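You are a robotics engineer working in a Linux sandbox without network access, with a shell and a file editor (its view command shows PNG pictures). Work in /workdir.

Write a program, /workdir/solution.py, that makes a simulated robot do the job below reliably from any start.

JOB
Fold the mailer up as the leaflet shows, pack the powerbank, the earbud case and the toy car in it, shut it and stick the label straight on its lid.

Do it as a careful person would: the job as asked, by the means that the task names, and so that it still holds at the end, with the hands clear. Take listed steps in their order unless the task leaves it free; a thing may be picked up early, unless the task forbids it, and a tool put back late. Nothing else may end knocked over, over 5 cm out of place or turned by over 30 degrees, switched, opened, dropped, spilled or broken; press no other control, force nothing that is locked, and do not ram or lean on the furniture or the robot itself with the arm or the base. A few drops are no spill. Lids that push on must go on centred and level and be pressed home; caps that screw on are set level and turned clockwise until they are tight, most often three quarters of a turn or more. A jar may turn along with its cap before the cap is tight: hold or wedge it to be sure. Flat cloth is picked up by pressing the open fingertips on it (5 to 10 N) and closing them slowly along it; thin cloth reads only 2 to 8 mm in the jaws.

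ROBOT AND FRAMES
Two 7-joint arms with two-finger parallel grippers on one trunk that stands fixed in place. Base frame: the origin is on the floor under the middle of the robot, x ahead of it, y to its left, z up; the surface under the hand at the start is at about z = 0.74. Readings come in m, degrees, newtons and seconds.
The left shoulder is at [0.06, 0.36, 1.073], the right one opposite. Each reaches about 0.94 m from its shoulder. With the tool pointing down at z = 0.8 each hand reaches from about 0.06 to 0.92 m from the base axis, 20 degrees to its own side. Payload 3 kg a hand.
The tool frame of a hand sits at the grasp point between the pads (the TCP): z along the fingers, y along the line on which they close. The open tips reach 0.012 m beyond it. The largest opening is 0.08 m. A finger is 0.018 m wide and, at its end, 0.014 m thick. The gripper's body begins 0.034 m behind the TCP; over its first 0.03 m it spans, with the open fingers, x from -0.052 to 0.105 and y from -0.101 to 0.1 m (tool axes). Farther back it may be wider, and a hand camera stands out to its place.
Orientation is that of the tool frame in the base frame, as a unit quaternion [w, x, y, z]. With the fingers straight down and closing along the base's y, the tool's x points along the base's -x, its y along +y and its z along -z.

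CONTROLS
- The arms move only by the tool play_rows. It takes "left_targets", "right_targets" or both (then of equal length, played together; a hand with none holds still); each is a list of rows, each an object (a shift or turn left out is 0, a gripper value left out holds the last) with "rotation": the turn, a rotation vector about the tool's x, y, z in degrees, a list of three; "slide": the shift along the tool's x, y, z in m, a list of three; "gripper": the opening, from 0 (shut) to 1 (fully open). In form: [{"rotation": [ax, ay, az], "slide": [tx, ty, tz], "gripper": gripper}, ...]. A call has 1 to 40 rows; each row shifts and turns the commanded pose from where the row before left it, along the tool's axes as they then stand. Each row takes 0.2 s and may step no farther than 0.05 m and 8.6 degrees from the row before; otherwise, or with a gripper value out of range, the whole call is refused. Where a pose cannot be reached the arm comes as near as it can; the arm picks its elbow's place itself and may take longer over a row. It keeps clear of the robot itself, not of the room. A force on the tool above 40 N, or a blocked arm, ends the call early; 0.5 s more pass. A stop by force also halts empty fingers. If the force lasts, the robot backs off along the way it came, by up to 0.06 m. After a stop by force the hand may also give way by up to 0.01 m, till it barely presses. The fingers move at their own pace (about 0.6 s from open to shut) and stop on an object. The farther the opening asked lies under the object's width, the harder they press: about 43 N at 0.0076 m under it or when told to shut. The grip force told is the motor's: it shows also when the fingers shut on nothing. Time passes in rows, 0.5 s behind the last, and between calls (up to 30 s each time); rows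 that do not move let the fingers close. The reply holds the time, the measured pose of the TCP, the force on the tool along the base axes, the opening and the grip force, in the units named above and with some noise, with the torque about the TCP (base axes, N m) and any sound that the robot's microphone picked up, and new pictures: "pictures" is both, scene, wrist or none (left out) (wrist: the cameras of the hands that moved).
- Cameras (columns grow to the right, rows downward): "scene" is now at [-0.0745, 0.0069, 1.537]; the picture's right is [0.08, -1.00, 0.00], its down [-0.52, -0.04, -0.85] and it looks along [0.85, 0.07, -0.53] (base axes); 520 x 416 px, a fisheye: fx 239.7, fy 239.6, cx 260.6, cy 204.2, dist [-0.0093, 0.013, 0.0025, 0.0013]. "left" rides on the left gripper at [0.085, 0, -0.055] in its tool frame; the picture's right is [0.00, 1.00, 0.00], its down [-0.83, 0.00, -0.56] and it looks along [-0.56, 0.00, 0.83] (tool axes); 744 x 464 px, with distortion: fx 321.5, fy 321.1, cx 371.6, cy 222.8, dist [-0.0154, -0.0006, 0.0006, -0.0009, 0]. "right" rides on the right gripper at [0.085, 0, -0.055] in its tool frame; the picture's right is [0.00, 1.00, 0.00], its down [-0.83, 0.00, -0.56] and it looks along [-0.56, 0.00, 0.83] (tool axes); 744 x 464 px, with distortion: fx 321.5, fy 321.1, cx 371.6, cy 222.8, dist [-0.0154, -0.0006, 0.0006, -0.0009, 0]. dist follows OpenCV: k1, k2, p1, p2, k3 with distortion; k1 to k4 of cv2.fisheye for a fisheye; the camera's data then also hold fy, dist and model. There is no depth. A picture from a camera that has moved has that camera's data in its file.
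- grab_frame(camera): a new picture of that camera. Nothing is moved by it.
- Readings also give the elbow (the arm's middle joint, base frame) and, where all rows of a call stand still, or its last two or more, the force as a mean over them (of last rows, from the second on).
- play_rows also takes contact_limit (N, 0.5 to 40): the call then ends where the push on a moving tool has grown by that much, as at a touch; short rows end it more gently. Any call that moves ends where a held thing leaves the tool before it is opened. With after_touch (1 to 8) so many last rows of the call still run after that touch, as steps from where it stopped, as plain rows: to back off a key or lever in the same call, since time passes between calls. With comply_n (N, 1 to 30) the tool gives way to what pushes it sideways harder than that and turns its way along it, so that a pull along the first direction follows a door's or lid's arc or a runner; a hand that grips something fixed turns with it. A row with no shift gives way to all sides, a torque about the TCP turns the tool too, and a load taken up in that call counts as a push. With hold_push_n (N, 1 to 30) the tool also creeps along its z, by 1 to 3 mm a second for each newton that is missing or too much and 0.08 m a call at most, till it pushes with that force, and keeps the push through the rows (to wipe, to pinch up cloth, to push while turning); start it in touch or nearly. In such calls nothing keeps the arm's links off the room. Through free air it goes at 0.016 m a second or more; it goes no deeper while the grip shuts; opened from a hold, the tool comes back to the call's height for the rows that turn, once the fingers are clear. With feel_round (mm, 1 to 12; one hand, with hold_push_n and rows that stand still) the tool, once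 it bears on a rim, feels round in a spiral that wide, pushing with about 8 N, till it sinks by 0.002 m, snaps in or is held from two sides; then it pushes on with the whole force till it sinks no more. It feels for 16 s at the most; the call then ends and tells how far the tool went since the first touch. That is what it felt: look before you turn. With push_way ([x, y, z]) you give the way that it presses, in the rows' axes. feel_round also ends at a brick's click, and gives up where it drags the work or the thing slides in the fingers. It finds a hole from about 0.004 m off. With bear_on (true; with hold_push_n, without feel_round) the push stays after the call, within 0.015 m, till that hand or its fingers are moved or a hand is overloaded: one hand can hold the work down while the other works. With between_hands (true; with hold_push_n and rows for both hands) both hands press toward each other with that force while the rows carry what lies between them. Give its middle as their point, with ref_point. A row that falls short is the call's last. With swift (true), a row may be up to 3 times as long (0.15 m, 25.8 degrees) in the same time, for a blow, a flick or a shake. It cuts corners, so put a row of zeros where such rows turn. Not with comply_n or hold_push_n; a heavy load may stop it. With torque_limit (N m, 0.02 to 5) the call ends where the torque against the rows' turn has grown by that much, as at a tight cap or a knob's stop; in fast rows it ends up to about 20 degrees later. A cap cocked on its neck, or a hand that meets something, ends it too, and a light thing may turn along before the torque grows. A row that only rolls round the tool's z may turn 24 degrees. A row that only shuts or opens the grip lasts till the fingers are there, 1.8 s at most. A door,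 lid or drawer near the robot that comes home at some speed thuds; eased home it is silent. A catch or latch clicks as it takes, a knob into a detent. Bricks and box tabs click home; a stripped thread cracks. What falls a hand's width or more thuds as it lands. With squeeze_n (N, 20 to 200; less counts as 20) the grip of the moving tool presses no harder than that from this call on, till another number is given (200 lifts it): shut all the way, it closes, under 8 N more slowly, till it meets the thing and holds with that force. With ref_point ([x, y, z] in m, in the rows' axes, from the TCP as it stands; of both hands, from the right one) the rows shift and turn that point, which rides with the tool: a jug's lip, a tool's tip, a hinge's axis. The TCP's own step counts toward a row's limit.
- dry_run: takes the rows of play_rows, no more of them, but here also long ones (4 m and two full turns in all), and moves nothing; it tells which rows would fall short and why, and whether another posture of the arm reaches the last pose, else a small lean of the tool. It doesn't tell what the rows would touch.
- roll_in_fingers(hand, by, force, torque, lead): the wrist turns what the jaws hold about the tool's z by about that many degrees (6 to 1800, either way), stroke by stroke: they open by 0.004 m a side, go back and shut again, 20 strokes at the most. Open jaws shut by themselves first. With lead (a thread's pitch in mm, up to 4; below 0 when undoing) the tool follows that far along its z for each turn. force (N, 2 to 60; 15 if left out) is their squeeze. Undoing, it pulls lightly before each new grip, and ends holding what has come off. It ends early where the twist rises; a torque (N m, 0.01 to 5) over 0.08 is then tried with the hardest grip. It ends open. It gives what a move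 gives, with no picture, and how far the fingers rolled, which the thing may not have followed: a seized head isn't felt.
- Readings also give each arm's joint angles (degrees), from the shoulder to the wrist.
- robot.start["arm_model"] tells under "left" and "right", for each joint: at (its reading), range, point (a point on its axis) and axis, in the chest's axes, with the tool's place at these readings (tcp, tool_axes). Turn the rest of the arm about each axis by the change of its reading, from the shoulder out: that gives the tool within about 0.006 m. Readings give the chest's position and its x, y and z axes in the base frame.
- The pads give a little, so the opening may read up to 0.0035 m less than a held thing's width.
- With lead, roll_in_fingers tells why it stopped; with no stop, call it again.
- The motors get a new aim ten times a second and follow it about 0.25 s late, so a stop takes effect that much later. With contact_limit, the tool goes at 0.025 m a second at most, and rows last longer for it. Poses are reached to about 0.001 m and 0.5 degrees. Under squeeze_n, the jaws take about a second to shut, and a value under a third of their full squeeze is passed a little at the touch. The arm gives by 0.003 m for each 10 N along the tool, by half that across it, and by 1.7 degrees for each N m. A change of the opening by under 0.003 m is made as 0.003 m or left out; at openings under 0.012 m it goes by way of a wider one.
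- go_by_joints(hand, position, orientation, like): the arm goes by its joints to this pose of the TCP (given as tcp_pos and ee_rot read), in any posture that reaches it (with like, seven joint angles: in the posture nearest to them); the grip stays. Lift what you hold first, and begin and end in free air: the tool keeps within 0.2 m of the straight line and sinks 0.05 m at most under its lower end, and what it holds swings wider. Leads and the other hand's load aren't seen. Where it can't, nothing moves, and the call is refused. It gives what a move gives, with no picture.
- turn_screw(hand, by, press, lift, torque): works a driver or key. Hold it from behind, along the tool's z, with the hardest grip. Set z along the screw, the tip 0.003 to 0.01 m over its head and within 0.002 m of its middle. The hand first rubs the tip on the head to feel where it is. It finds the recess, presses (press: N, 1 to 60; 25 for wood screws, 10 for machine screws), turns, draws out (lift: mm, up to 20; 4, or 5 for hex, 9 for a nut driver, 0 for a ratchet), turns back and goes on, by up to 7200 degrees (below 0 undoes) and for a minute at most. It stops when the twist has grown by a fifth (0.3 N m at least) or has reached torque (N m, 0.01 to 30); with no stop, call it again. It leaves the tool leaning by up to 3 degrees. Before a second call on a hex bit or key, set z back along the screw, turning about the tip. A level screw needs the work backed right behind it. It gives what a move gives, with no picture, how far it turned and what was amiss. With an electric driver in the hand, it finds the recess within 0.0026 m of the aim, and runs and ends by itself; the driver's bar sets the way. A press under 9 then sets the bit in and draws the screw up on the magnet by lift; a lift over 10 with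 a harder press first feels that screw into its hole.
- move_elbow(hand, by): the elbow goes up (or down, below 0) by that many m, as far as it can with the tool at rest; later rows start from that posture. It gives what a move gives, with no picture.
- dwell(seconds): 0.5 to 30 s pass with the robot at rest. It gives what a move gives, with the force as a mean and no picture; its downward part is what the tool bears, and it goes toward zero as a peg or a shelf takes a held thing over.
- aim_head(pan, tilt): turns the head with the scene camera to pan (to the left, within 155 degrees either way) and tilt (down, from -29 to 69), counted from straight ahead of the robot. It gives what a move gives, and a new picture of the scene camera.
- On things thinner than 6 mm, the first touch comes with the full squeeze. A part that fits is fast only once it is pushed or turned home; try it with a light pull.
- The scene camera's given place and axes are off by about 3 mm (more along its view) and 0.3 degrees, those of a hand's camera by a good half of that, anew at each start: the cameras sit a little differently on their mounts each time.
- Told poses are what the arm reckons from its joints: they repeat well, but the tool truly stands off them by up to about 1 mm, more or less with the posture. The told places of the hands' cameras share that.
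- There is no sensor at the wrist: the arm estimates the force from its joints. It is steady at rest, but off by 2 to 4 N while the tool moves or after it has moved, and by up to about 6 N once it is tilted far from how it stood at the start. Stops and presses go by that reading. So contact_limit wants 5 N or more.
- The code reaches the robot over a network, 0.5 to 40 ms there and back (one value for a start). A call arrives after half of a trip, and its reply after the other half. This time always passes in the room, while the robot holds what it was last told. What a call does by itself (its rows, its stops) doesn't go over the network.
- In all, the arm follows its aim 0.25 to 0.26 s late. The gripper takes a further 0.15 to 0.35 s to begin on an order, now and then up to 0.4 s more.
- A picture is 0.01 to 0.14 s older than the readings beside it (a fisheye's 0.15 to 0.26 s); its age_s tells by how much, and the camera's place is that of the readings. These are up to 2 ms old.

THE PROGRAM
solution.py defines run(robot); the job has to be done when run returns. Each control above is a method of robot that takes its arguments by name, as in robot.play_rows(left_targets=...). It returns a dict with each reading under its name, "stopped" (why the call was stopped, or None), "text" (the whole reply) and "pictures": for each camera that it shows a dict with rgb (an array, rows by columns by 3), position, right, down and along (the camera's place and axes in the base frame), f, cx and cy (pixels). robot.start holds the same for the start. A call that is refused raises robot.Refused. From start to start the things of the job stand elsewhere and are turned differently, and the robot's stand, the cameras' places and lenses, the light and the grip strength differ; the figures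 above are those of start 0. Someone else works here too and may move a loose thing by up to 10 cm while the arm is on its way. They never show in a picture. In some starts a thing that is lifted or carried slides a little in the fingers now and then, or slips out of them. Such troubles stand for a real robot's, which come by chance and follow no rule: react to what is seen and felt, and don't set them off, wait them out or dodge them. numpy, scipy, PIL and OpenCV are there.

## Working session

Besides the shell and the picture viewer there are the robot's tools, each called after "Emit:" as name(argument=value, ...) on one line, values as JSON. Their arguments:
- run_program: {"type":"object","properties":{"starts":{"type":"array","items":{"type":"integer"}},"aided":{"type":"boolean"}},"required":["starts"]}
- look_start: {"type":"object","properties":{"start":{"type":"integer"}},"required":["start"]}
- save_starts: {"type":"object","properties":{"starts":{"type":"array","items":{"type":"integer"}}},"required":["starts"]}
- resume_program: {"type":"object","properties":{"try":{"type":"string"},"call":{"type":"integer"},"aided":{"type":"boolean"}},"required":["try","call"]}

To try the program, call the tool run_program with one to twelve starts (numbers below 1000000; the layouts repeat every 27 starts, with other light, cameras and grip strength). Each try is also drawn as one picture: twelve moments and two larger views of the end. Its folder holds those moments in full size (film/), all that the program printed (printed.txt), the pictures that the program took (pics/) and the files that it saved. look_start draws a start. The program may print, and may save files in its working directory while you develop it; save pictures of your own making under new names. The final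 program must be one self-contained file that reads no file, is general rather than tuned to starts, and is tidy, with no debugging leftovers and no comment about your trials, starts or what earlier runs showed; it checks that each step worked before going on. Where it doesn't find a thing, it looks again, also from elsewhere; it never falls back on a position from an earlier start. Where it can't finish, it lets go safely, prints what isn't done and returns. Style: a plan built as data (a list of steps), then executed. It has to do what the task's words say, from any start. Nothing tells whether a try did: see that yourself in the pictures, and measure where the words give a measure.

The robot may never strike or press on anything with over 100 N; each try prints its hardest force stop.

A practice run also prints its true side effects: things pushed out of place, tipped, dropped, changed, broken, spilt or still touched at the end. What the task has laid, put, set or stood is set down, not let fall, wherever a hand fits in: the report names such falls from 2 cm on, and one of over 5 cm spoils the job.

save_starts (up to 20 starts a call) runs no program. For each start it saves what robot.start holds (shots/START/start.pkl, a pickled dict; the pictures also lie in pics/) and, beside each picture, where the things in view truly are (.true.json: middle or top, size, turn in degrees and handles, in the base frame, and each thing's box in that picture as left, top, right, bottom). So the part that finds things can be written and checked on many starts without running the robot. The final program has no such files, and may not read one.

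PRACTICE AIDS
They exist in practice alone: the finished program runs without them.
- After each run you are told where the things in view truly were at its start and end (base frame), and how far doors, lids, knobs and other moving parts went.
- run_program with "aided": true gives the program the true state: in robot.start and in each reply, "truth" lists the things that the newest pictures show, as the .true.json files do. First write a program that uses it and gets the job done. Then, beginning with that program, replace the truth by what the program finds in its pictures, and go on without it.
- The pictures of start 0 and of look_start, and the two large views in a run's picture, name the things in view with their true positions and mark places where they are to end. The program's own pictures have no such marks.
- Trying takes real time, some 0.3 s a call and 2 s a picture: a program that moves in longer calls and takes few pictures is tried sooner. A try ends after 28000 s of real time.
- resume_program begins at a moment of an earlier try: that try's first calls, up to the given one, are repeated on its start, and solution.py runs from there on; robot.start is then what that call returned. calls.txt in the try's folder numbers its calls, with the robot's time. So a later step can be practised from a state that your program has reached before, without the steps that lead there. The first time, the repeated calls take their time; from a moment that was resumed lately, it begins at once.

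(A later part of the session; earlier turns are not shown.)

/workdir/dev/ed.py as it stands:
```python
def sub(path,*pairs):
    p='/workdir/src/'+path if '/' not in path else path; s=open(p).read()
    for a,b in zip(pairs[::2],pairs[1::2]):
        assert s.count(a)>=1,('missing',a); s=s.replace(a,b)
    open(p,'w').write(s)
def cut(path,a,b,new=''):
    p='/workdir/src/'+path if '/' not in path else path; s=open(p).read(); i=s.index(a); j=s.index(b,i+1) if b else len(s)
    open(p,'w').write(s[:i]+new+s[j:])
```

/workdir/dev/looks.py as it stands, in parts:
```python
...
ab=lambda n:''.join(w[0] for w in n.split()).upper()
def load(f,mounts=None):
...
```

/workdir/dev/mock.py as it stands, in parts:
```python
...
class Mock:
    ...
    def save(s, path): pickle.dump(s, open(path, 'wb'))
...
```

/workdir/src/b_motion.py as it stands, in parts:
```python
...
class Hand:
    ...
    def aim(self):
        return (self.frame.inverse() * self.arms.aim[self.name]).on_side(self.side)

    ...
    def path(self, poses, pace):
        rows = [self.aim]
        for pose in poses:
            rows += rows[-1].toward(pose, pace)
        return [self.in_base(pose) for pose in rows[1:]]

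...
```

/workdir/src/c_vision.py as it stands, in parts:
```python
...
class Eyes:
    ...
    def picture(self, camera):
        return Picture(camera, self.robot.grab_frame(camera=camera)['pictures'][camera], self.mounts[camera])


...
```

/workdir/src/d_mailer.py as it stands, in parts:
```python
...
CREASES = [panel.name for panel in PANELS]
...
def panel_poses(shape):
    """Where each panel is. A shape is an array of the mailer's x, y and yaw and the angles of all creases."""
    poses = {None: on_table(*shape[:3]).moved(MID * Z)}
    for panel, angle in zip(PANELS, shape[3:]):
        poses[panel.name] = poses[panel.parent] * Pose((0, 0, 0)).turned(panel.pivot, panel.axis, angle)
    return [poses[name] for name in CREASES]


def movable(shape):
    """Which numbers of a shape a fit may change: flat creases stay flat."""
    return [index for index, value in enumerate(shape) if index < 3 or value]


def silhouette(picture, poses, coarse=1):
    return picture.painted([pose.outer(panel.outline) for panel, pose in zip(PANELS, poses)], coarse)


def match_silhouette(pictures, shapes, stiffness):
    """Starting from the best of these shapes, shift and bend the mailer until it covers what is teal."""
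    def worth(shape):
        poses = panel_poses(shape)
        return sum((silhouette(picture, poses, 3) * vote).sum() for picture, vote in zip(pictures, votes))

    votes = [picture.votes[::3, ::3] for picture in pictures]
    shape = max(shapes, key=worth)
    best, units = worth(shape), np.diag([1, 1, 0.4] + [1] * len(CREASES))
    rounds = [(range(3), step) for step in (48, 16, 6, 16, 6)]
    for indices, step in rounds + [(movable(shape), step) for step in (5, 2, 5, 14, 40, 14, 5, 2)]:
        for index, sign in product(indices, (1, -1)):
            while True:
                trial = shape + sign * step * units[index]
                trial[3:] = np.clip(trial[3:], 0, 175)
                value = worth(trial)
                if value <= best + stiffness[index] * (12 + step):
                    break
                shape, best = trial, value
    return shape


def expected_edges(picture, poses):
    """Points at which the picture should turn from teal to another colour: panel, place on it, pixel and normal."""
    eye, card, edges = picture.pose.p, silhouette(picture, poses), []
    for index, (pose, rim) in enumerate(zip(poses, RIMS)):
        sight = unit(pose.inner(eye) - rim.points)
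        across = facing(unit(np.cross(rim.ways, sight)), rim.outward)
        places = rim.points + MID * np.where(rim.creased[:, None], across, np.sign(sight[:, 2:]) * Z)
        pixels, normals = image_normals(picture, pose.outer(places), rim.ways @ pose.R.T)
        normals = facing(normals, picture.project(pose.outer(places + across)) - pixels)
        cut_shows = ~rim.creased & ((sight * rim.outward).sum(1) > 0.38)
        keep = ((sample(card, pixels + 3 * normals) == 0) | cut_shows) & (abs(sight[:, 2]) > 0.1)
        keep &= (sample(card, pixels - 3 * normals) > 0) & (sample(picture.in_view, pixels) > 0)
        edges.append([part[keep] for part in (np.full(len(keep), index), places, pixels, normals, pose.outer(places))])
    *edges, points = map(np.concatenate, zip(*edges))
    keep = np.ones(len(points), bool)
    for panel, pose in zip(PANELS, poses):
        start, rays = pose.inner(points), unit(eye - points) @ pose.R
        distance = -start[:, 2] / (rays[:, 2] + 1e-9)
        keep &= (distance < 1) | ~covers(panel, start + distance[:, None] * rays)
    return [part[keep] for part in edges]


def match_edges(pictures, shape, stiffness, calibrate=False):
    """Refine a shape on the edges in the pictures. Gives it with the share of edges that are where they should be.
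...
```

```bash
cd /workdir && sed -n '/calibrate/,/crease the front/p' runs/068_start10/log.txt | cut -c1-250; grep edge runs/068_start10/log.txt; ./tr 068_start10 'lift the'; sed -n '/lay the blank/,/calibrate/p' runs/068_start13/log.txt | cut -c1-450
```

```text
== calibrate the hand cameras call 53 t80
    seen (454.6 25.7 -91.2)  q0.94 mounts [ 0.7 -0.  -1.2 -1.7  1.   0.7] [-1.6  0.9  1.6 -0.9 -0.9  0.7]
      err 0.6 -0.3 -0.2
    seen (454.5 25.3 -91.2)  q0.97
      err 0.5 -0.7 -0.2
== lift the front wall call 67 t92
    seen (446.5 18.9 -90.1)  q0.97
      err 0.5 -0.1 -0.1
    seen (451.0 19.4 -89.4)  q0.77
      err -0.0 -0.6 -0.4 FW-29
  TROUBLE call 87 the front wall stands at 0 degrees [('check', 1681)] r [219.    3.1 201.9] l [218.5   7.2 201.9]
    seen (451.0 19.4 -89.4) FW=29 q0.97
      err -0.0 -0.6 -0.4
== crease the front wall call 92 t135
    edge 356.0 [446.  18.] [482.  42.] [520.  72.] [500. 124.] -104
== lay the blank square at the edge call 43 t61
# 068_start10
68 L[475.5 142.4 35.6] f[0 -1 0] w0 R[473.7 -91.7 35.6] f[-0 1 -2] w0
69 L[476.1 142.0 20.0] f[-0 0 0] w0 R[473.9 -93.3 19.2] f[-3 0 -2] w0
70 L[476.3 142.0 15.7] f[1 -0 5] w0 R[474.0 -93.1 15.4] f[-3 0 4] w0
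71 L[465.8 135.9 15.8] f[2 1 5] w0 R[468.6 -99.4 15.4] f[-1 1 2] w0
72 L[465.3 136.1 23.5] f[1 -2 -1] w0 R[467.3 -100.2 23.8] f[1 -0 -2] w0
73 L[454.8 236.7 201.5] f[-0 0 0] w80 R[455.3 -200.5 202.3] f[0 0 -4] w80
76 L[530.8 85.7 38.0] f[-1 0 0] w80 R[455.2 -200.7 202.7] f[-1 1 -3] w80
77 L[530.8 86.9 21.7] f[0 -1 2] w80 R[455.4 -200.8 202.7] f[-1 1 -3] w80
78 L[531.2 86.3 17.3] f[-4 1 16] w80 R[455.2 -200.8 202.9] f[-1 1 -2] w80
79 L[531.2 86.3 17.3] f[-4 0 16] w80 R[300.5 -1.6 -2.7] f[-2 -0 0] w80
80 L[533.2 86.5 17.3] f[2 -1 14] w80 R[312.0 -2.5 -3.1] f[-9 -2 -1] w79
81 L[535.1 87.0 17.4] f[5 -0 14] w78 R[349.2 -2.8 55.8] f[-6 -1 -2] w79
82 L[534.7 87.0 17.3] f[4 -1 13] w78 R[318.3 -1.6 27.1] f[-0 1 -2] w80
83 L[534.7 87.0 17.3] f[4 -0 13] w78 R[299.3 -2.0 97.7] f[-0 -2 -3] w80
84 L[530.1 87.3 69.3] f[-1 -1 -1] w80 R[300.3 -1.8 97.6] f[-1 -0 -3] w80
85 L[455.8 237.9 201.9] f[0 -0 -1] w80 R[456.4 -199.6 201.9] f[-1 1 -4] w80
88 L[455.7 237.9 202.0] f[1 -1 1] w80 R[456.7 -215.3 249.9] f[-1 -2 -1] w80
89 L[455.3 253.3 249.8] f[1 -0 -1] w80 R[456.8 -215.1 250.0] f[-2 -0 -0] w80
90 L[455.4 238.6 201.9] f[2 -0 0] w80 R[455.8 -199.1 202.2] f[-1 1 -2] w80
== lay the blank square at the edge call 43 t57
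  ! 47 play_rows ['stopped in row 28 (right hand): the force on the tool passed its limit at 40 N (the readings are from after the stop); the commanded pose is now the measured one']
    seen (365.2 11.5 -91.2)  q0.93
      err 0.2 -0.5 -0.2
== calibrate the hand cameras call 54 t77
```

```bash
cd /workdir && ls runs/068_start6/pics | head -20; ls runs/068_start0/pics | sed -n '95,125p' | grep png | tr '\n' ' '; grep -n "" runs/068_start0/calls.txt | sed -n '300,312p' | cut -c1-200
```

```text
000_left.json
000_left.png
000_right.json
000_right.png
000_scene.json
000_scene.png
002_scene.json
002_scene.png
003_scene.json
003_scene.png
005_left.json
005_left.png
020_left.json
020_left.png
039_left.json
039_left.png
056_left.json
056_left.png
057_right.json
057_right.png
306_left.png 307_right.png 311_left.png 325_left.png 329_left.png 330_right.png 334_left.png 352_left.png 355_left.png 356_right.png 367_left.png 368_right.png 379_left.png 380_right.png 393_left.png 300:300 598.5 s play_rows
301:301 599.8 s play_rows
302:302 601.2 s play_rows
303:303 601.9 s play_rows
304:304 603.4 s play_rows
305:305 605.0 s play_rows
306:306 605.0 s grab_frame
307:307 609.4 s play_rows
308:308 610.3 s go_by_joints
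309:309 610.3 s grab_frame
310:310 610.3 s grab_frame
311:311 616.6 s play_rows
312:312 618.5 s play_rows
```

```bash
cd /workdir && python3 - <<'E'
from PIL import Image
a=Image.open('runs/068_start6/pics/020_left.png').crop((272,100,472,300)).resize((600,600),Image.LANCZOS)
b=Image.open('runs/068_start0/pics/352_left.png').crop((272,60,472,260)).resize((600,600),Image.LANCZOS)
c=Image.new('RGB',(1200,600)); c.paste(a,(0,0)); c.paste(b,(600,0)); c.save('v/a.png')
E
```

```text
(no output)
```

View /workdir/v/a.png

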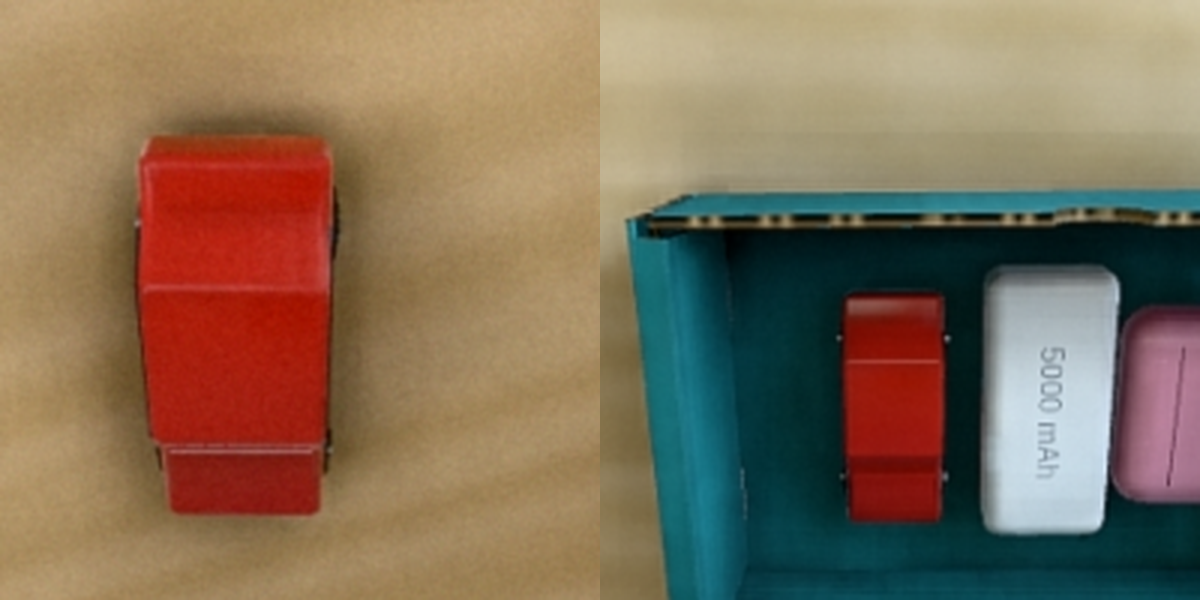

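```bash
cd /workdir && ./tr 068_start17 'pack the toy' | head -14; ./tr 068_start17 'pack the ear' | head -16; ./tr 068_start0 'pack the toy' | head -10; python3 - <<'E'
import pickle
for r,n in (('068_start0',300),('068_start6',20)):
    for k,s,d in pickle.load(open(f'/workdir/runs/{r}/trace.pkl','rb')):
        if n-1<=k<=n+1: print(k,d['clock'],d['call'][1] if k==n else '',d['left_width'],d['left_grip_force'],d['left_ft_force'],d['left_ft_torque'])
E
```

```text
# 068_start17
266 L[498.8 243.1 259.4] f[2 -2 0] w80 R[530.2 -273.6 261.6] f[0 2 2] w80
267 L[503.8 316.4 271.3] f[1 -2 0] w80 R[529.9 -272.9 261.5] f[1 1 2] w80
268 L[618.3 378.0 84.5] f[1 0 -1] w80 R[529.7 -272.9 261.7] f[0 1 1] w80
270 L[614.0 372.8 45.9] f[2 0 1] w43 R[529.9 -272.9 261.5] f[0 1 3] w80
271 L[613.7 372.0 18.9] f[1 -1 1] w43 R[529.9 -272.9 261.5] f[0 1 3] w80
272 L[613.7 372.1 18.9] f[1 -1 0] w28 R[529.9 -272.9 261.5] f[0 1 3] w80
273 L[614.0 372.4 30.7] f[-0 -0 -2] w28 R[530.0 -272.8 261.5] f[0 1 3] w80
274 L[613.5 372.7 119.4] f[1 1 -2] w28 R[530.0 -272.8 261.5] f[-0 1 3] w80
275 L[503.1 315.8 119.8] f[1 0 -1] w28 R[530.0 -272.7 261.4] f[0 -1 2] w80
276 L[510.0 -20.5 118.7] f[1 1 0] w28 R[529.9 -272.8 261.6] f[1 -0 2] w80
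277 L[526.0 -20.4 99.3] f[1 0 -2] w28 R[529.7 -272.7 261.6] f[0 -1 1] w80
278 L[526.2 -19.1 53.7] f[0 -1 -0] w28 R[529.8 -272.8 261.6] f[-0 1 1] w80
279 L[526.3 -19.5 36.0] f[1 -0 1] w28 R[529.9 -272.9 261.5] f[-0 1 1] w80
# 068_start17
245 L[499.0 243.1 260.1] f[3 -0 -0] w80 R[530.1 -273.1 262.3] f[-1 2 2] w80
246 L[504.1 315.9 271.8] f[2 -2 -0] w80 R[530.1 -273.2 262.1] f[0 0 2] w80
247 L[539.4 471.1 85.9] f[1 -1 0] w80 R[530.0 -273.1 262.2] f[-1 3 2] w80
249 L[536.5 464.1 46.2] f[0 -0 2] w60 R[530.0 -273.2 262.2] f[-0 2 2] w80
250 L[537.2 464.2 20.1] f[1 -0 2] w60 R[530.1 -273.1 262.1] f[-0 2 2] w80
251 L[537.2 464.2 20.1] f[0 -0 2] w44 R[530.0 -273.2 262.1] f[-0 1 2] w80
252 L[537.4 464.3 32.0] f[1 -0 -2] w44 R[530.1 -273.1 262.1] f[-0 1 2] w80
253 L[536.9 463.7 119.8] f[0 -1 -1] w44 R[530.2 -273.1 262.1] f[1 1 2] w80
254 L[503.4 315.5 120.1] f[2 0 0] w44 R[530.1 -273.2 262.1] f[1 0 1] w80
255 L[508.2 67.4 119.6] f[2 0 -1] w44 R[530.1 -273.2 262.1] f[-0 -0 1] w80
256 L[524.6 67.5 99.2] f[1 -0 1] w44 R[529.9 -273.0 262.2] f[1 -0 2] w80
257 L[523.9 67.2 54.5] f[1 0 -0] w44 R[529.9 -273.2 262.2] f[1 -1 3] w80
258 L[523.9 67.6 36.0] f[1 -1 3] w44 R[530.0 -273.2 262.2] f[2 -1 3] w80
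259 L[524.1 67.3 35.9] f[2 -3 2] w50 R[530.0 -273.2 262.1] f[2 -1 3] w80
260 L[523.8 68.1 119.4] f[1 -0 -0] w50 R[530.1 -273.2 262.1] f[1 -0 2] w80
# 068_start0
286 L[489.3 342.3 260.3] f[-1 2 -1] w80 R[513.5 -173.3 262.0] f[-0 2 -1] w80
287 L[501.4 415.9 272.7] f[-3 1 -2] w80 R[513.4 -173.4 261.8] f[-0 1 -1] w80
288 L[790.3 394.0 84.9] f[-1 1 -2] w80 R[513.5 -173.6 261.8] f[-0 1 -1] w80
290 L[791.2 394.1 46.5] f[-0 1 -1] w43 R[513.4 -173.4 261.8] f[-1 1 -1] w80
291 L[790.9 394.5 19.5] f[-0 2 -0] w43 R[513.5 -173.4 261.8] f[-1 1 -1] w80
292 L[790.8 394.4 19.4] f[0 2 -0] w27 R[513.4 -173.4 261.8] f[-1 1 -1] w80
293 L[791.8 393.8 30.7] f[-1 1 -1] w27 R[513.4 -173.4 261.8] f[-1 1 -1] w80
294 L[791.4 394.0 119.1] f[-0 1 -0] w27 R[513.6 -173.3 261.7] f[-1 1 -2] w80
295 L[500.0 414.9 119.9] f[0 -0 0] w27 R[513.6 -173.4 261.6] f[-1 1 -1] w80
299 597.7  0.0274 42.6 [-2.3, 1.0, -2.4] [0.02, -0.29, 0.05]
300 598.5 {'left_targets': [{'slide': [1.1368683772161603e-16, 0.0, 0.0], 'rotation': [5.649800061504237e-30, 0.0, -1.8280287149299423e-19], 'gripper': 0.4125}]} 0.0374 0.0 [-1.2, 1.7, -0.5] [-0.1, -0.17, 0.04]
301 599.8  0.0374 0.1 [-0.1, 2.1, -1.3] [-0.09, -0.13, 0.03]
19 29.2  0.0429 0.1 [-1.1, 0.4, -1.5] [-0.14, -0.18, 0.09]
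20 30.2 {'left_targets': [{'slide': [0.0, 0.0, 0.0], 'rotation': [0.0, -6.8967285907033745e-34, 0.0], 'gripper': 0.0}]} 0.0373 0.0 [-1.0, -0.2, -0.2] [0.08, -0.18, 0.04]
21 31.9  0.0274 37.7 [-0.5, 0.6, 0.8] [-0.01, -0.09, 0.06]
```

```bash
cd /workdir && cat > dev/drift.py <<'E'
import pickle,sys,glob,numpy as np
from scipy.spatial.transform import Rotation as Ro
np.set_printoptions(precision=1,suppress=True,linewidth=200)
def pose(d,h):
    w,x,y,z=d[h+'_ee_rot']; return np.array(d[h+'_tcp_pos'])*1000,Ro.from_quat([x,y,z,w]).as_matrix()
def offsets(run):
    T=pickle.load(open(run+'/trace.pkl','rb')); aim={h:pose(T[0][2],h) for h in('left','right')}; out=[]
    for k,s,d in T[1:]:
        name,a=d['call']
        if d.get('stopped'): aim={h:pose(d,h) for h in aim}
        elif name=='go_by_joints':
            w,x,y,z=a['orientation']; aim[a['hand']]=(np.array(a['position'])*1000,Ro.from_quat([x,y,z,w]).as_matrix())
        elif name=='play_rows':
            for h in aim:
                for r in a.get(h+'_targets',[]):
                    p,R=aim[h]; aim[h]=(p+R@np.array(r['slide'])*1000,R@Ro.from_rotvec(r['rotation'],degrees=True).as_matrix())
        out.append((k,s,name,{h:np.r_[pose(d,h)[0]-aim[h][0],np.linalg.norm(Ro.from_matrix(pose(d,h)[1]@aim[h][1].T).as_rotvec(degrees=True))] for h in aim},d))
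    return out
if __name__=='__main__':
    if len(sys.argv)>2:
        a,b=map(int,sys.argv[2].split('-'))
        for k,s,n,o,d in offsets('runs/'+sys.argv[1]):
            if a<=k<=b: print(k,s[:14],n[:4],o['left'],'w%.0f'%(d['left_width']*1000),o['right'],'w%.0f'%(d['right_width']*1000))
    else:
        R={}
        for run in sorted(glob.glob('runs/'+sys.argv[1]+'*')):
            last={}
            for k,s,n,o,d in offsets(run): last[s]=o
            for s,o in last.items(): R.setdefault(s,[]).append(np.r_[o['left'],o['right']])
        for s,v in R.items(): v=np.array(v); print('%-22s'%s[:22],v.mean(0),abs(v).max(0))
E
python3 dev/drift.py 068
```

```text
survey the table       [-0.2 -0.1  0.1  0.1  0.   0.2  0.1  0.1] [1.  0.5 0.6 0.3 0.2 0.7 0.5 0.3]
clear the work area    [-0.2 -0.1 -0.1  0.2 -0.1 -0.2 -0.2  0.2] [1.2 1.4 1.6 0.8 1.  1.4 1.7 0.4]
lay the blank square a [-0.3 -0.2  0.4  0.3 -0.2  0.3  0.5  0.3] [1.4 1.4 0.7 0.5 0.8 1.  1.  0.5]
calibrate the hand cam [-0.2 -0.   0.6  0.2  0.3  0.1  0.4  0.3] [1.4 1.1 1.3 0.4 0.9 0.6 1.3 0.5]
lift the front wall    [-0.2  0.5  0.3  0.2  0.4  0.7  0.4  0.3] [1.1 0.9 1.2 0.4 0.8 1.2 1.2 0.6]
crease the front wall  [-0.   0.9  0.4  0.3  0.7  0.5  0.1  0.3] [0.6 1.2 0.9 0.4 1.5 1.3 0.8 0.5]
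start the back crease  [-0.1  0.6  0.3  0.2 -0.1  0.  -0.3  0.2] [1.6 1.6 1.1 0.4 1.3 0.5 2.3 0.4]
crease the back wall   [ 0.1  0.2  0.5  0.3 -0.1  0.1  0.   0.3] [0.5 1.3 1.9 0.4 0.6 0.5 0.6 0.4]
fold the right ears in [-0.1  0.4  0.3  0.3  0.5 -0.3 -0.2  0.2] [1.3 1.9 1.7 0.4 1.2 0.8 1.4 0.4]
fold the left ears in  [ 0.3 -0.1 -0.1  0.2  0.3 -0.2 -0.3  0.2] [0.7 0.5 0.6 0.4 1.2 1.1 1.  0.3]
crease the right wall  [ 0.3  0.  -0.   0.2  0.5 -0.4 -0.6  0.2] [1.1 0.6 1.1 0.4 1.7 0.9 1.3 0.3]
roll the right wall ov [ 0.3 -0.6 -0.   0.2  0.   0.1  0.   0.2] [1.6 1.3 1.4 0.4 0.6 0.7 0.6 0.4]
roll the left wall ove [ 0.2 -0.9 -1.4  0.3  0.8  0.3 -0.1  0.2] [2.6 2.1 3.  0.5 1.3 0.8 0.9 0.3]
pack the powerbank     [ 0.4 -1.1 -1.6  0.3  0.8  0.1 -0.1  0.2] [1.7 1.9 3.3 0.5 1.4 0.3 0.3 0.4]
pack the earbud case   [ 0.5 -1.5 -1.7  0.4  0.6 -0.  -0.2  0.2] [2.6 2.8 3.5 0.6 1.1 0.6 0.6 0.4]
pack the toy car       [ 0.3 -1.8 -1.5  0.4  0.6  0.  -0.1  0.2] [1.9 3.4 4.  0.6 1.1 0.5 0.6 0.3]
crease the tuck flap   [ 0.5 -1.7 -1.8  0.3  1.  -0.2  0.8  0.3] [2.  3.2 4.2 0.6 2.1 1.  1.5 0.5]
crease the right wing  [ 0.1 -1.6 -0.9  0.4  1.1 -0.5  0.6  0.3] [1.  2.7 2.6 0.6 2.1 1.1 1.1 0.6]
crease the left wing   [ 0.5 -1.  -0.3  0.3  0.6 -0.4  0.7  0.3] [1.6 2.3 2.2 0.5 2.2 1.1 1.7 0.4]
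tuck the wings in      [ 0.7 -0.7 -0.5  0.4  0.5  0.2 -0.3  0.3] [3.2 2.5 1.5 0.6 1.5 0.9 1.  0.4]
shut the lid           [-0.  -0.3 -0.7  0.3  0.   0.5  0.1  0.3] [1.1 2.6 2.  0.6 1.1 1.3 0.9 0.5]
peel the label off     [ 0.  -0.  -0.9  0.3  0.4  0.1 -0.5  0.2] [1.1 1.5 2.8 0.4 1.1 0.7 0.9 0.3]
lay the label on the l [ 0.2  0.2 -0.9  0.3 -0.  -0.1 -0.   0.2] [0.8 1.1 1.7 0.5 0.6 0.6 0.7 0.3]
press the label on     [ 0.2 -0.1 -1.   0.3  0.1 -0.1 -0.   0.2] [1.1 1.2 1.9 0.4 0.4 0.7 0.5 0.3]
```

```bash
cd /workdir && python3 dev/drift.py 068_start17 210-226;  python3 dev/drift.py 068_start17 256-262; python3 dev/drift.py 068_start17 276-312 | cut -c1-110
```

```text
210 roll the left  play [ 0.4  0.1 -1.2  0.3] w80 [-0.1 -0.2  0.6  0.4] w3
211 roll the left  play [ 0.9 -0.6 -0.8  0.1] w80 [ 0.1 -0.4  0.6  0.5] w3
212 roll the left  play [ 0.7 -0.4 -0.9  0.3] w43 [0.1 0.6 0.6 0.4] w3
213 roll the left  play [ 0.7 -0.2 -0.3  0.1] w9 [ 0.  -0.6  0.4  0.3] w3
214 roll the left  play [ 0.6 -0.1 -0.3  0.2] w9 [-0.1 -0.5  0.4  0.3] w3
215 roll the left  play [ 0.6  0.  -0.8  0.2] w10 [-0.1 -0.5  0.4  0.3] w3
216 roll the left  play [ 1.1 -0.1  6.6  0.5] w10 [ 0.  -0.5  0.4  0.4] w3
217 roll the left  play [0.9 0.1 7.  0.5] w39 [-0.1 -0.3  0.4  0.4] w3
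218 roll the left  play [ 0.5 -0.2 -1.7  0.2] w39 [ 0.1 -0.2  0.3  0.3] w3
219 roll the left  play [ 0.4 -0.4 -2.1  0.1] w39 [ 0.1 -0.2  0.3  0.3] w40
220 roll the left  play [ 0.5 -0.4 -2.2  0.1] w39 [ 1.  -0.1  0.2  0.3] w40
221 roll the left  play [-0.  -0.3 -1.7  0.2] w80 [0.5 0.3 0.2 0.2] w80
224 pack the power play [-0.2 -0.2 -1.8  0.2] w80 [ 1.1 -0.3  0.5  0.3] w80
225 pack the power play [ 0.  -0.1 -1.8  0.1] w80 [0.9 0.1 0.3 0.3] w80
226 pack the power play [ 0.2 -0.6 -1.2  0.3] w80 [0.9 0.  0.5 0.2] w80
256 pack the earbu play [ 0.4 -1.5 -2.8  0.4] w44 [ 0.5 -0.   0.2  0.3] w80
257 pack the earbu play [-0.3 -1.8 -2.5  0.4] w44 [ 0.5 -0.2  0.2  0.3] w80
258 pack the earbu play [-0.3 -1.4 -1.5  0.2] w44 [ 0.6 -0.2  0.2  0.3] w80
259 pack the earbu play [-0.1 -1.7 -1.6  0.4] w50 [ 0.6 -0.2  0.1  0.3] w80
260 pack the earbu play [-0.4 -0.9 -2.6  0.2] w50 [ 0.7 -0.2  0.1  0.3] w80
261 pack the earbu play [-0.2 -1.2 -2.5  0.3] w80 [ 0.7 -0.1  0.1  0.3] w80
276 pack the toy c play [ 0.2 -1.5 -3.3  0.3] w28 [ 0.4 -0.2 -0.4  0.5] w80
277 pack the toy c play [ 0.2 -1.7 -2.7  0.2] w28 [ 0.2 -0.1 -0.4  0.5] w80
278 pack the toy c play [ 0.4 -0.4 -3.3  0.3] w28 [ 0.3 -0.2 -0.4  0.5] w80
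279 pack the toy c play [0. 0. 0. 0.] w28 [0. 0. 0. 0.] w80
280 pack the toy c play [0.  0.1 0.  0. ] w32 [0. 0. 0. 0.] w80
281 pack the toy c play [0.4 0.2 0.1 0.2] w32 [ 0.1  0.  -0.1  0. ] w80
282 pack the toy c play [-0.1  0.4  0.1  0.4] w80 [0. 0. 0. 0.] w80
284 pack the toy c play [ 0.  -0.1 -0.2  0.3] w80 [-0.3  0.1  0.3  0.1] w80
287 crease the tuc play [ 0.3  0.1 -0.4  0.1] w80 [0.1 0.2 0.2 0.3] w50
288 crease the tuc play [ 0.3  0.  -0.4  0.1] w80 [ 0.3  0.1 -0.7  0.2] w50
289 crease the tuc play [ 0.3  0.1 -0.5  0.1] w80 [-0.2  0.6 -0.7  0.1] w3
290 crease the tuc play [ 0.3  0.1 -0.4  0.1] w80 [-0.3 -0.1  0.5  0.4] w3
291 crease the tuc play [ 0.4  0.1 -0.5  0.1] w80 [0.6 0.2 0.7 0.5] w3
292 crease the tuc play [ 0.3  0.1 -0.5  0.1] w80 [0.  0.4 0.7 0.3] w24
293 crease the tuc play [ 0.4  0.3 -0.6  0.1] w80 [ 0.8 -0.5  0.3  0.2] w24
294 crease the tuc play [ 0.1  0.6 -1.3  0.1] w80 [0.3 0.3 1.1 0.5] w80
297 crease the rig play [-0.  -0.3 -1.3  0.1] w34 [ 1.1 -0.3  0.8  0.2] w80
298 crease the rig play [ 0.3 -0.2 -0.1  0.2] w34 [ 0.7 -0.1  1.   0.2] w80
299 crease the rig play [ 0.4 -0.3 -0.5  0.2] w10 [ 0.8 -0.   1.   0.2] w80
300 crease the rig play [ 0.3 -0.5 -0.5  0.1] w10 [-0.  -0.9  0.4  0.3] w53
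301 crease the rig play [ 0.3  0.1 -0.6  0.3] w10 [ 0.6 -0.9  0.8  0.3] w44
302 crease the rig play [ 0.1 -0.2 -0.6  0.3] w10 [ 0.7 -0.   0.6  0.3] w54
303 crease the rig play [ 0.2 -0.2 -0.6  0.1] w34 [ 1.1 -0.   0.6  0.3] w54
304 crease the rig play [-0.4 -0.1 -0.5  0.4] w34 [ 1.2 -0.2  0.4  0.3] w54
305 crease the rig play [ 0.4 -0.1 -0.7  0.2] w80 [ 0.7 -0.4  0.9  0.4] w80
308 crease the lef play [ 0.6  0.6 -0.6  0.2] w80 [ 0.6 -0.4  0.7  0.1] w34
309 crease the lef play [ 0.4  0.4 -0.5  0.1] w80 [ 0.2 -0.7  1.   0.1] w34
310 crease the lef play [ 0.4  0.3 -0.5  0.1] w80 [ 0.2 -0.8  1.   0.1] w9
311 crease the lef play [-0.1  0.4 -1.   0.4] w54 [ 0.3 -0.7  0.9  0.1] w9
312 crease the lef play [ 1.1  0.3 -0.9  0.5] w45 [ 0.2 -1.2  0.9  0.2] w9
```

```bash
cd /workdir && ls dev; cat dev/lib.py | head -60; ls runs/06[48]_*/look*.pkl | wc -l
```

```text
arm.py
base.py
boxed.py
drift.py
e1.py
e2.py
e3.py
e4.py
e5.py
ed.py
fold.py
foot.py
grid.py
harness.py
k1.py
k2.py
kin.py
kk.py
lay.pkl
lay.py
lay2.py
lay3.py
lib.py
looks.py
lp.py
m1.py
m2.py
mk
mock.py
mrun.py
ns.py
t.py
t_room.py
tl.py
top.py
vis.py
x.py
import sys,glob,pickle,json,time,os; sys.path.insert(0,'/workdir/dev')
for _f in sorted(glob.glob('/workdir/src/*.py')): exec(compile(open(_f).read(),_f,'exec'))
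from vis import loadpic
np.set_printoptions(precision=1,suppress=True,linewidth=200)
LAY=pickle.load(open('/workdir/dev/lay.pkl','rb'))
def pic(path): return Picture(re.search('scene|left|right',path).group(),loadpic(path),Pose((0,0,0)))
def err(f,t,per=180,off=90):
    return None if f is None else np.array([*(f.p[:2]-np.array(t[:2])*1000),wrap(f.yaw+off-t[2],per)]).round().astype(int).tolist()
661
```

```bash
cd /workdir && cat dev/looks.py | head -50; echo ------; cat dev/tl.py | head -30; echo -----; cat dev/e5.py | head -30
```

```text
"""helpers for the look dataset"""
from lib import *
ab=lambda n:''.join(w[0] for w in n.split()).upper()
def load(f,mounts=None):
    d=pickle.load(open(f,'rb')); T=d['truth']
    d['pics']=[Picture(c,{**p,'rgb':cv2.imdecode(p['rgb'],1)},Pose(*d['mounts'][c]) if 'mounts' in d else Pose((0,0,0))) for c,n,p in d['shots'][:2] if c!='scene']
    t=np.full(3+len(CREASES),np.nan)
    if 'mailer' in T:
        m=T['mailer']; b=on_table(*np.array(m['centre'][:2])*1000,m['yaw'])*Pose((0,-59*(1-cosd(m['tilt'])),0)); t[:4]=[*b.p[:2],m['yaw'],m['tilt']]
    for i,n in enumerate(CREASES):
        if 'mailer '+n in T: t[3+i]=T['mailer '+n]['now']
    d['true']=t; g,moved=(*d['args'],())[:2]; g=dict(g); moved=list(moved); old=dict(d['before'][2])
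    if 'base' not in g:
        if d['step'].startswith('start the back'): g['base']=16; moved.append('base')
        if d['step'].startswith('crease the back'): old['base']=16; moved.append('base')
    vec=lambda a:np.array([*d['before'][0][:2],d['before'][1]]+[a.get(n,0)*(abs(a.get(n,0))>1.5) for n in CREASES])
    d['shapes']=[vec(g),vec(old)]; d['stiff']=np.array([0,0,0]+[0.5 if n in moved else 5 if abs(g.get(n,0))<2 or 'outer' in n and g[n]>80 or n=='front wall' and g[n]>80 else 1.3 for n in CREASES])
    if 'limits' in d: d['stiff']=np.array([0,0,0]+[0.5 if n in moved else 80/np.ptp(d['limits'][n]) for n in CREASES])
    return d
def overlay(p,shape,scale=1):
    poses=panel_poses(shape); i,pl,px,nr=expected_edges(p,poses); o,f=falling_edges(p.tealness,px,nr,2)
    im=cv2.resize((p.rgb*(0.6+0.4*p.in_view[...,None]))[...,::-1].astype(np.uint8),None,fx=scale,fy=scale,interpolation=cv2.INTER_CUBIC)
    for q,a,b in zip(px,o,f): cv2.circle(im,tuple(np.round(((q+.5)*scale-.5)*16).astype(int)),24,(0,255,0) if b>6 and abs(a)<.75 else (0,255,255) if b>6 and abs(a)<1.5 else (0,0,255),-1,16,4)
    return im
def diff(s,t): e=s-t; return '%5.1f %5.1f %5.1f '%tuple(e[:3])+' '.join('%s%+.0f'%(ab(n),x) for n,x in zip(CREASES,e[3:]) if abs(x)>1.5)
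if __name__=='__main__':
    for f in sorted(glob.glob('/workdir/runs/'+sys.argv[1]+'/look*.pkl')):
        d=load(f); t0=time.time(); s=match_silhouette(d['pics'],d['shapes'],d['stiff']); t1=time.time(); r,q=match_edges(d['pics'],s,d['stiff'])
        e=np.nan_to_num(abs(r-d['true']))
        if q<.75 or e[:2].max()>1.8 or e[3:].max()>6 or len(sys.argv)>3: print(f[14:-4].replace('_start','_').replace('/look',':'),d['step'][:18].ljust(18),'%.1f %.1f q%.2f'%(t1-t0,time.time()-t1,q),diff(r,d['true']),'L=%.0f'%r[3+CREASES.index('lid')] if r[3+CREASES.index('lid')] else '',' |',diff(s,d['true']) if len(sys.argv)>2 else '')
------
"""timeline of a mock checkpoint: python3 dev/tl.py ckpt t0 t1 dt names"""
import sys,pickle,glob; sys.path.insert(0,'dev')
import mock, numpy as np
exec(''.join(open(f).read() for f in sorted(glob.glob('src/*.py'))))
job=pickle.load(open(f'/tmp/ck/{sys.argv[1]}.pkl','rb')); r=job.arms.robot
t0,t1,dt=map(float,sys.argv[2:5]); ab=lambda n:''.join(w[0] for w in n.split()).upper(); want=sys.argv[5].split(','); nxt=t0
for t,tag,q in r.film:
    if nxt<=t<=t1:
        nxt+=dt; print('%.1f'%t,' '.join('%s=%.0f'%(ab(n),a) for n,a in zip(r.H,np.degrees(q[r.qa])) if ab(n) in want),(q[:3]*1000).round(1))
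-----
def run(robot):
    b = Bot(robot); T = b.truth(); F = b.F = Fr(T['mailer']['centre'], T['mailer']['yaw'])
    park(b, 1, -1)
    # support function of the finger tip
    for lean, pitch, gap in ((0, 0, 0), (0, 4, 0), (0, 10, 0), (0, 20, 0), (0, -20, 0), (0, 30, 80), (0, 5, 80), (8, 0, 0), (18, 0, 0), (-18, 0, 0), (-30, 0, 0), (-42, 0, 0)):
        at = (9 * np.sign(lean), -(14 + gap / 2) * np.sign(pitch), 12)
        G = lambda w: grip_pose(F, (190, 230, w), 90, lean, pitch, at, gap, -1)
        b.path(L, [G(25)]); b.path(L, [G(4)], step=0.008)
        b.path(L, [G(-5)], step=0.0007, contact_limit=6)
        p, R = b.pose(L); log(lean, pitch, gap, 'h %.2f' % F.loc(p)[2], 'down in tool', (-R[2]).round(4), 'rel %.2f' % ((p[2] + (R @ np.array([at[0], -at[1], 12]))[2] / 1000 - .74) * 1000), np.round(b.last['left_ft_force'], 1))
        b.path(L, [G(25)])
    park(b, -1)
    # card on table
    hold(b, 1, 130, 0, lean=0, n=28)
    p, R = b.cmd[R_]
    for d in (10, 0, -10, 0):
        b.move(R_, p + F.R[:, 0] * d / 1000, step=0.002); b.st('drag %d' % d)
    b.truth()
    # tip on card
    for lean in (0, 14):
        hold(b, -1, 140, 0, lean=lean, n=14, above=30)
        p, R = b.cmd[L]
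        for d in (4, 8, 12, 0, -12, 0):
            b.move(L, p + F.R[:, 0] * d / 1000, step=0.002); b.st('slide %d' % d)
        b.truth(); rise(b, -1, 30)
```

```bash
cd /workdir && cat > dev/ev.py <<'E'
from looks import *
from multiprocessing import Pool
def one(f):
    cv2.setNumThreads(1)
    d=load(f)
    if len(d['pics'])<2: return None
    t0=time.process_time(); s=match_silhouette(d['pics'],d['shapes'],d['stiff']); r,q=match_edges(d['pics'],s,d['stiff'])
    return f,d['step'],r,q,d['true'],time.process_time()-t0
if __name__=='__main__':
    fs=sorted(sum((glob.glob('/workdir/runs/'+a+'/look*.pkl') for a in sys.argv[2:]),[]))
    with Pool(2) as p: R=[r for r in p.map(one,fs,4) if r]
    pickle.dump(R,open(sys.argv[1],'wb'))
    E=np.array([np.nan_to_num(abs(r[2]-r[4])) for r in R]); print(len(R),'t %.1f'%np.mean([r[5] for r in R]),'q %.3f min %.2f'%(np.mean([r[3] for r in R]),min(r[3] for r in R)))
    print(dict(zip(['x','y','yaw']+[ab(n) for n in CREASES],E.max(0).round(1).tolist()))); print(E.mean(0).round(2).tolist())
E
export OMP_NUM_THREADS=1 OPENBLAS_NUM_THREADS=1; time python3 dev/ev.py /tmp/old.pkl '068*' && python3 - <<'E'
import sys; sys.path.insert(0,'/workdir/dev')
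from ed import *
cut('d_mailer.py','def match_silhouette','def expected_edges','''def match_silhouette(pictures, shapes, stiffness):
    """Shift each of these shapes until it covers what is teal, then bend the one that does so best."""
    def worth(shape):
        poses = panel_poses(shape)
        return sum((silhouette(picture, poses, 3) * vote).sum() for picture, vote in zip(pictures, votes))

    def improved(shape, indices, steps):
        best = worth(shape)
        for step, index, sign in product(steps, indices, (1, -1)):
            while True:
                trial = shape + sign * step * units[index]
                trial[3:] = np.clip(trial[3:], 0, 175)
                value = worth(trial)
                if value <= best + stiffness[index] * (12 + step):
                    break
                shape, best = trial, value
        return shape

    votes, units = [picture.votes[::3, ::3] for picture in pictures], np.diag([1, 1, 0.4] + [1] * len(CREASES))
    placed = max((improved(shape, range(3), (48, 16, 6, 16, 6, 2)) for shape in shapes), key=worth)
    return improved(placed, movable(placed), (5, 2, 5, 14, 40, 14, 5, 2))


''')
E
time python3 dev/ev.py /tmp/new.pkl '068*'
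```

```text
309 t 0.6 q 0.897 min 0.65
{'x': 3.2, 'y': 4.6, 'yaw': 0.9, 'B': 0.9, 'BW': 1.1, 'RBE': 8.3, 'LBE': 1.8, 'FW': 29.4, 'RFE': 4.8, 'LFE': 3.4, 'L': 0.0, 'TF': 9.9, 'RLW': 13.3, 'ROW': 4.6, 'RWT': 24.8, 'RIW': 4.4, 'LLW': 18.1, 'LOW': 2.2, 'LWT': 26.6, 'LIW': 7.7}
[0.58, 0.64, 0.27, 0.01, 0.09, 0.23, 0.13, 3.3, 0.86, 0.98, 0.0, 0.61, 1.3, 0.54, 8.54, 0.24, 1.75, 0.34, 8.8, 1.22]
309 t 0.7 q 0.899 min 0.65
{'x': 3.2, 'y': 4.6, 'yaw': 0.9, 'B': 0.9, 'BW': 1.1, 'RBE': 8.3, 'LBE': 1.8, 'FW': 10.1, 'RFE': 3.6, 'LFE': 3.4, 'L': 0.0, 'TF': 9.7, 'RLW': 13.3, 'ROW': 4.6, 'RWT': 24.8, 'RIW': 4.4, 'LLW': 18.1, 'LOW': 2.3, 'LWT': 26.6, 'LIW': 7.7}
[0.58, 0.64, 0.27, 0.01, 0.09, 0.23, 0.13, 3.18, 0.84, 0.98, 0.0, 0.6, 1.29, 0.54, 8.54, 0.24, 1.75, 0.34, 8.8, 1.22]
real	1m40.056s
user	3m10.439s
sys	0m4.141s

real	1m55.682s
user	3m32.435s
sys	0m4.950s
```

```bash
cd /workdir && python3 - <<'E'
import pickle,numpy as np
np.set_printoptions(precision=1,suppress=True)
for f,s,r,q,t,_ in pickle.load(open('/tmp/new.pkl','rb')):
    e=np.nan_to_num(r-t)
    if abs(e[:2]).max()>2: print(f[14:],s,'%.2f'%q,e[:3])
E
./build vision=1 truth=0
```

```text
068_start11/look01.pkl clear the work area 0.78 [-0.5 -3.5 -0.5]
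068_start12/look01.pkl clear the work area 0.79 [-3.2 -4.3  0.2]
068_start12/look02.pkl lay the blank square at the edge 0.67 [-1.1  2.5 -0.4]
068_start12/look03.pkl lay the blank square at the edge 0.65 [-0.9  2.2  0. ]
068_start12/look26.pkl lay the label on the lid 0.92 [ 0.2 -2.   0.4]
068_start12/look27.pkl press the label on 0.86 [ 0.7 -2.4  0.5]
068_start14/look02.pkl lay the blank square at the edge 0.75 [-2.  -0.6 -0.1]
068_start15/look01.pkl clear the work area 0.78 [-2.7  1.4  0.3]
068_start15/look02.pkl lay the blank square at the edge 0.76 [-2.5  1.1 -0.1]
068_start15/look03.pkl lay the blank square at the edge 0.75 [-2.5  1.7 -0.1]
068_start15/look27.pkl press the label on 0.83 [ 0.6 -2.3 -0.5]
068_start17/look01.pkl clear the work area 0.83 [-1.1 -4.6  0.7]
068_start17/look02.pkl lay the blank square at the edge 0.76 [-0.3 -4.4  0.7]
068_start17/look26.pkl lay the label on the lid 0.85 [ 1.5 -2.3 -0.2]
068_start17/look27.pkl press the label on 0.85 [ 1.8 -2.5 -0.2]
068_start2/look02.pkl lay the blank square at the edge 0.75 [-2.   0.4  0. ]
068_start2/look23.pkl shut the lid 0.83 [0.1 3.2 0.1]
068_start4/look02.pkl lay the blank square at the edge 0.90 [-0.7 -2.  -0.1]
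068_start4/look03.pkl lay the blank square at the edge 0.92 [-0.2 -2.1  0.1]
```

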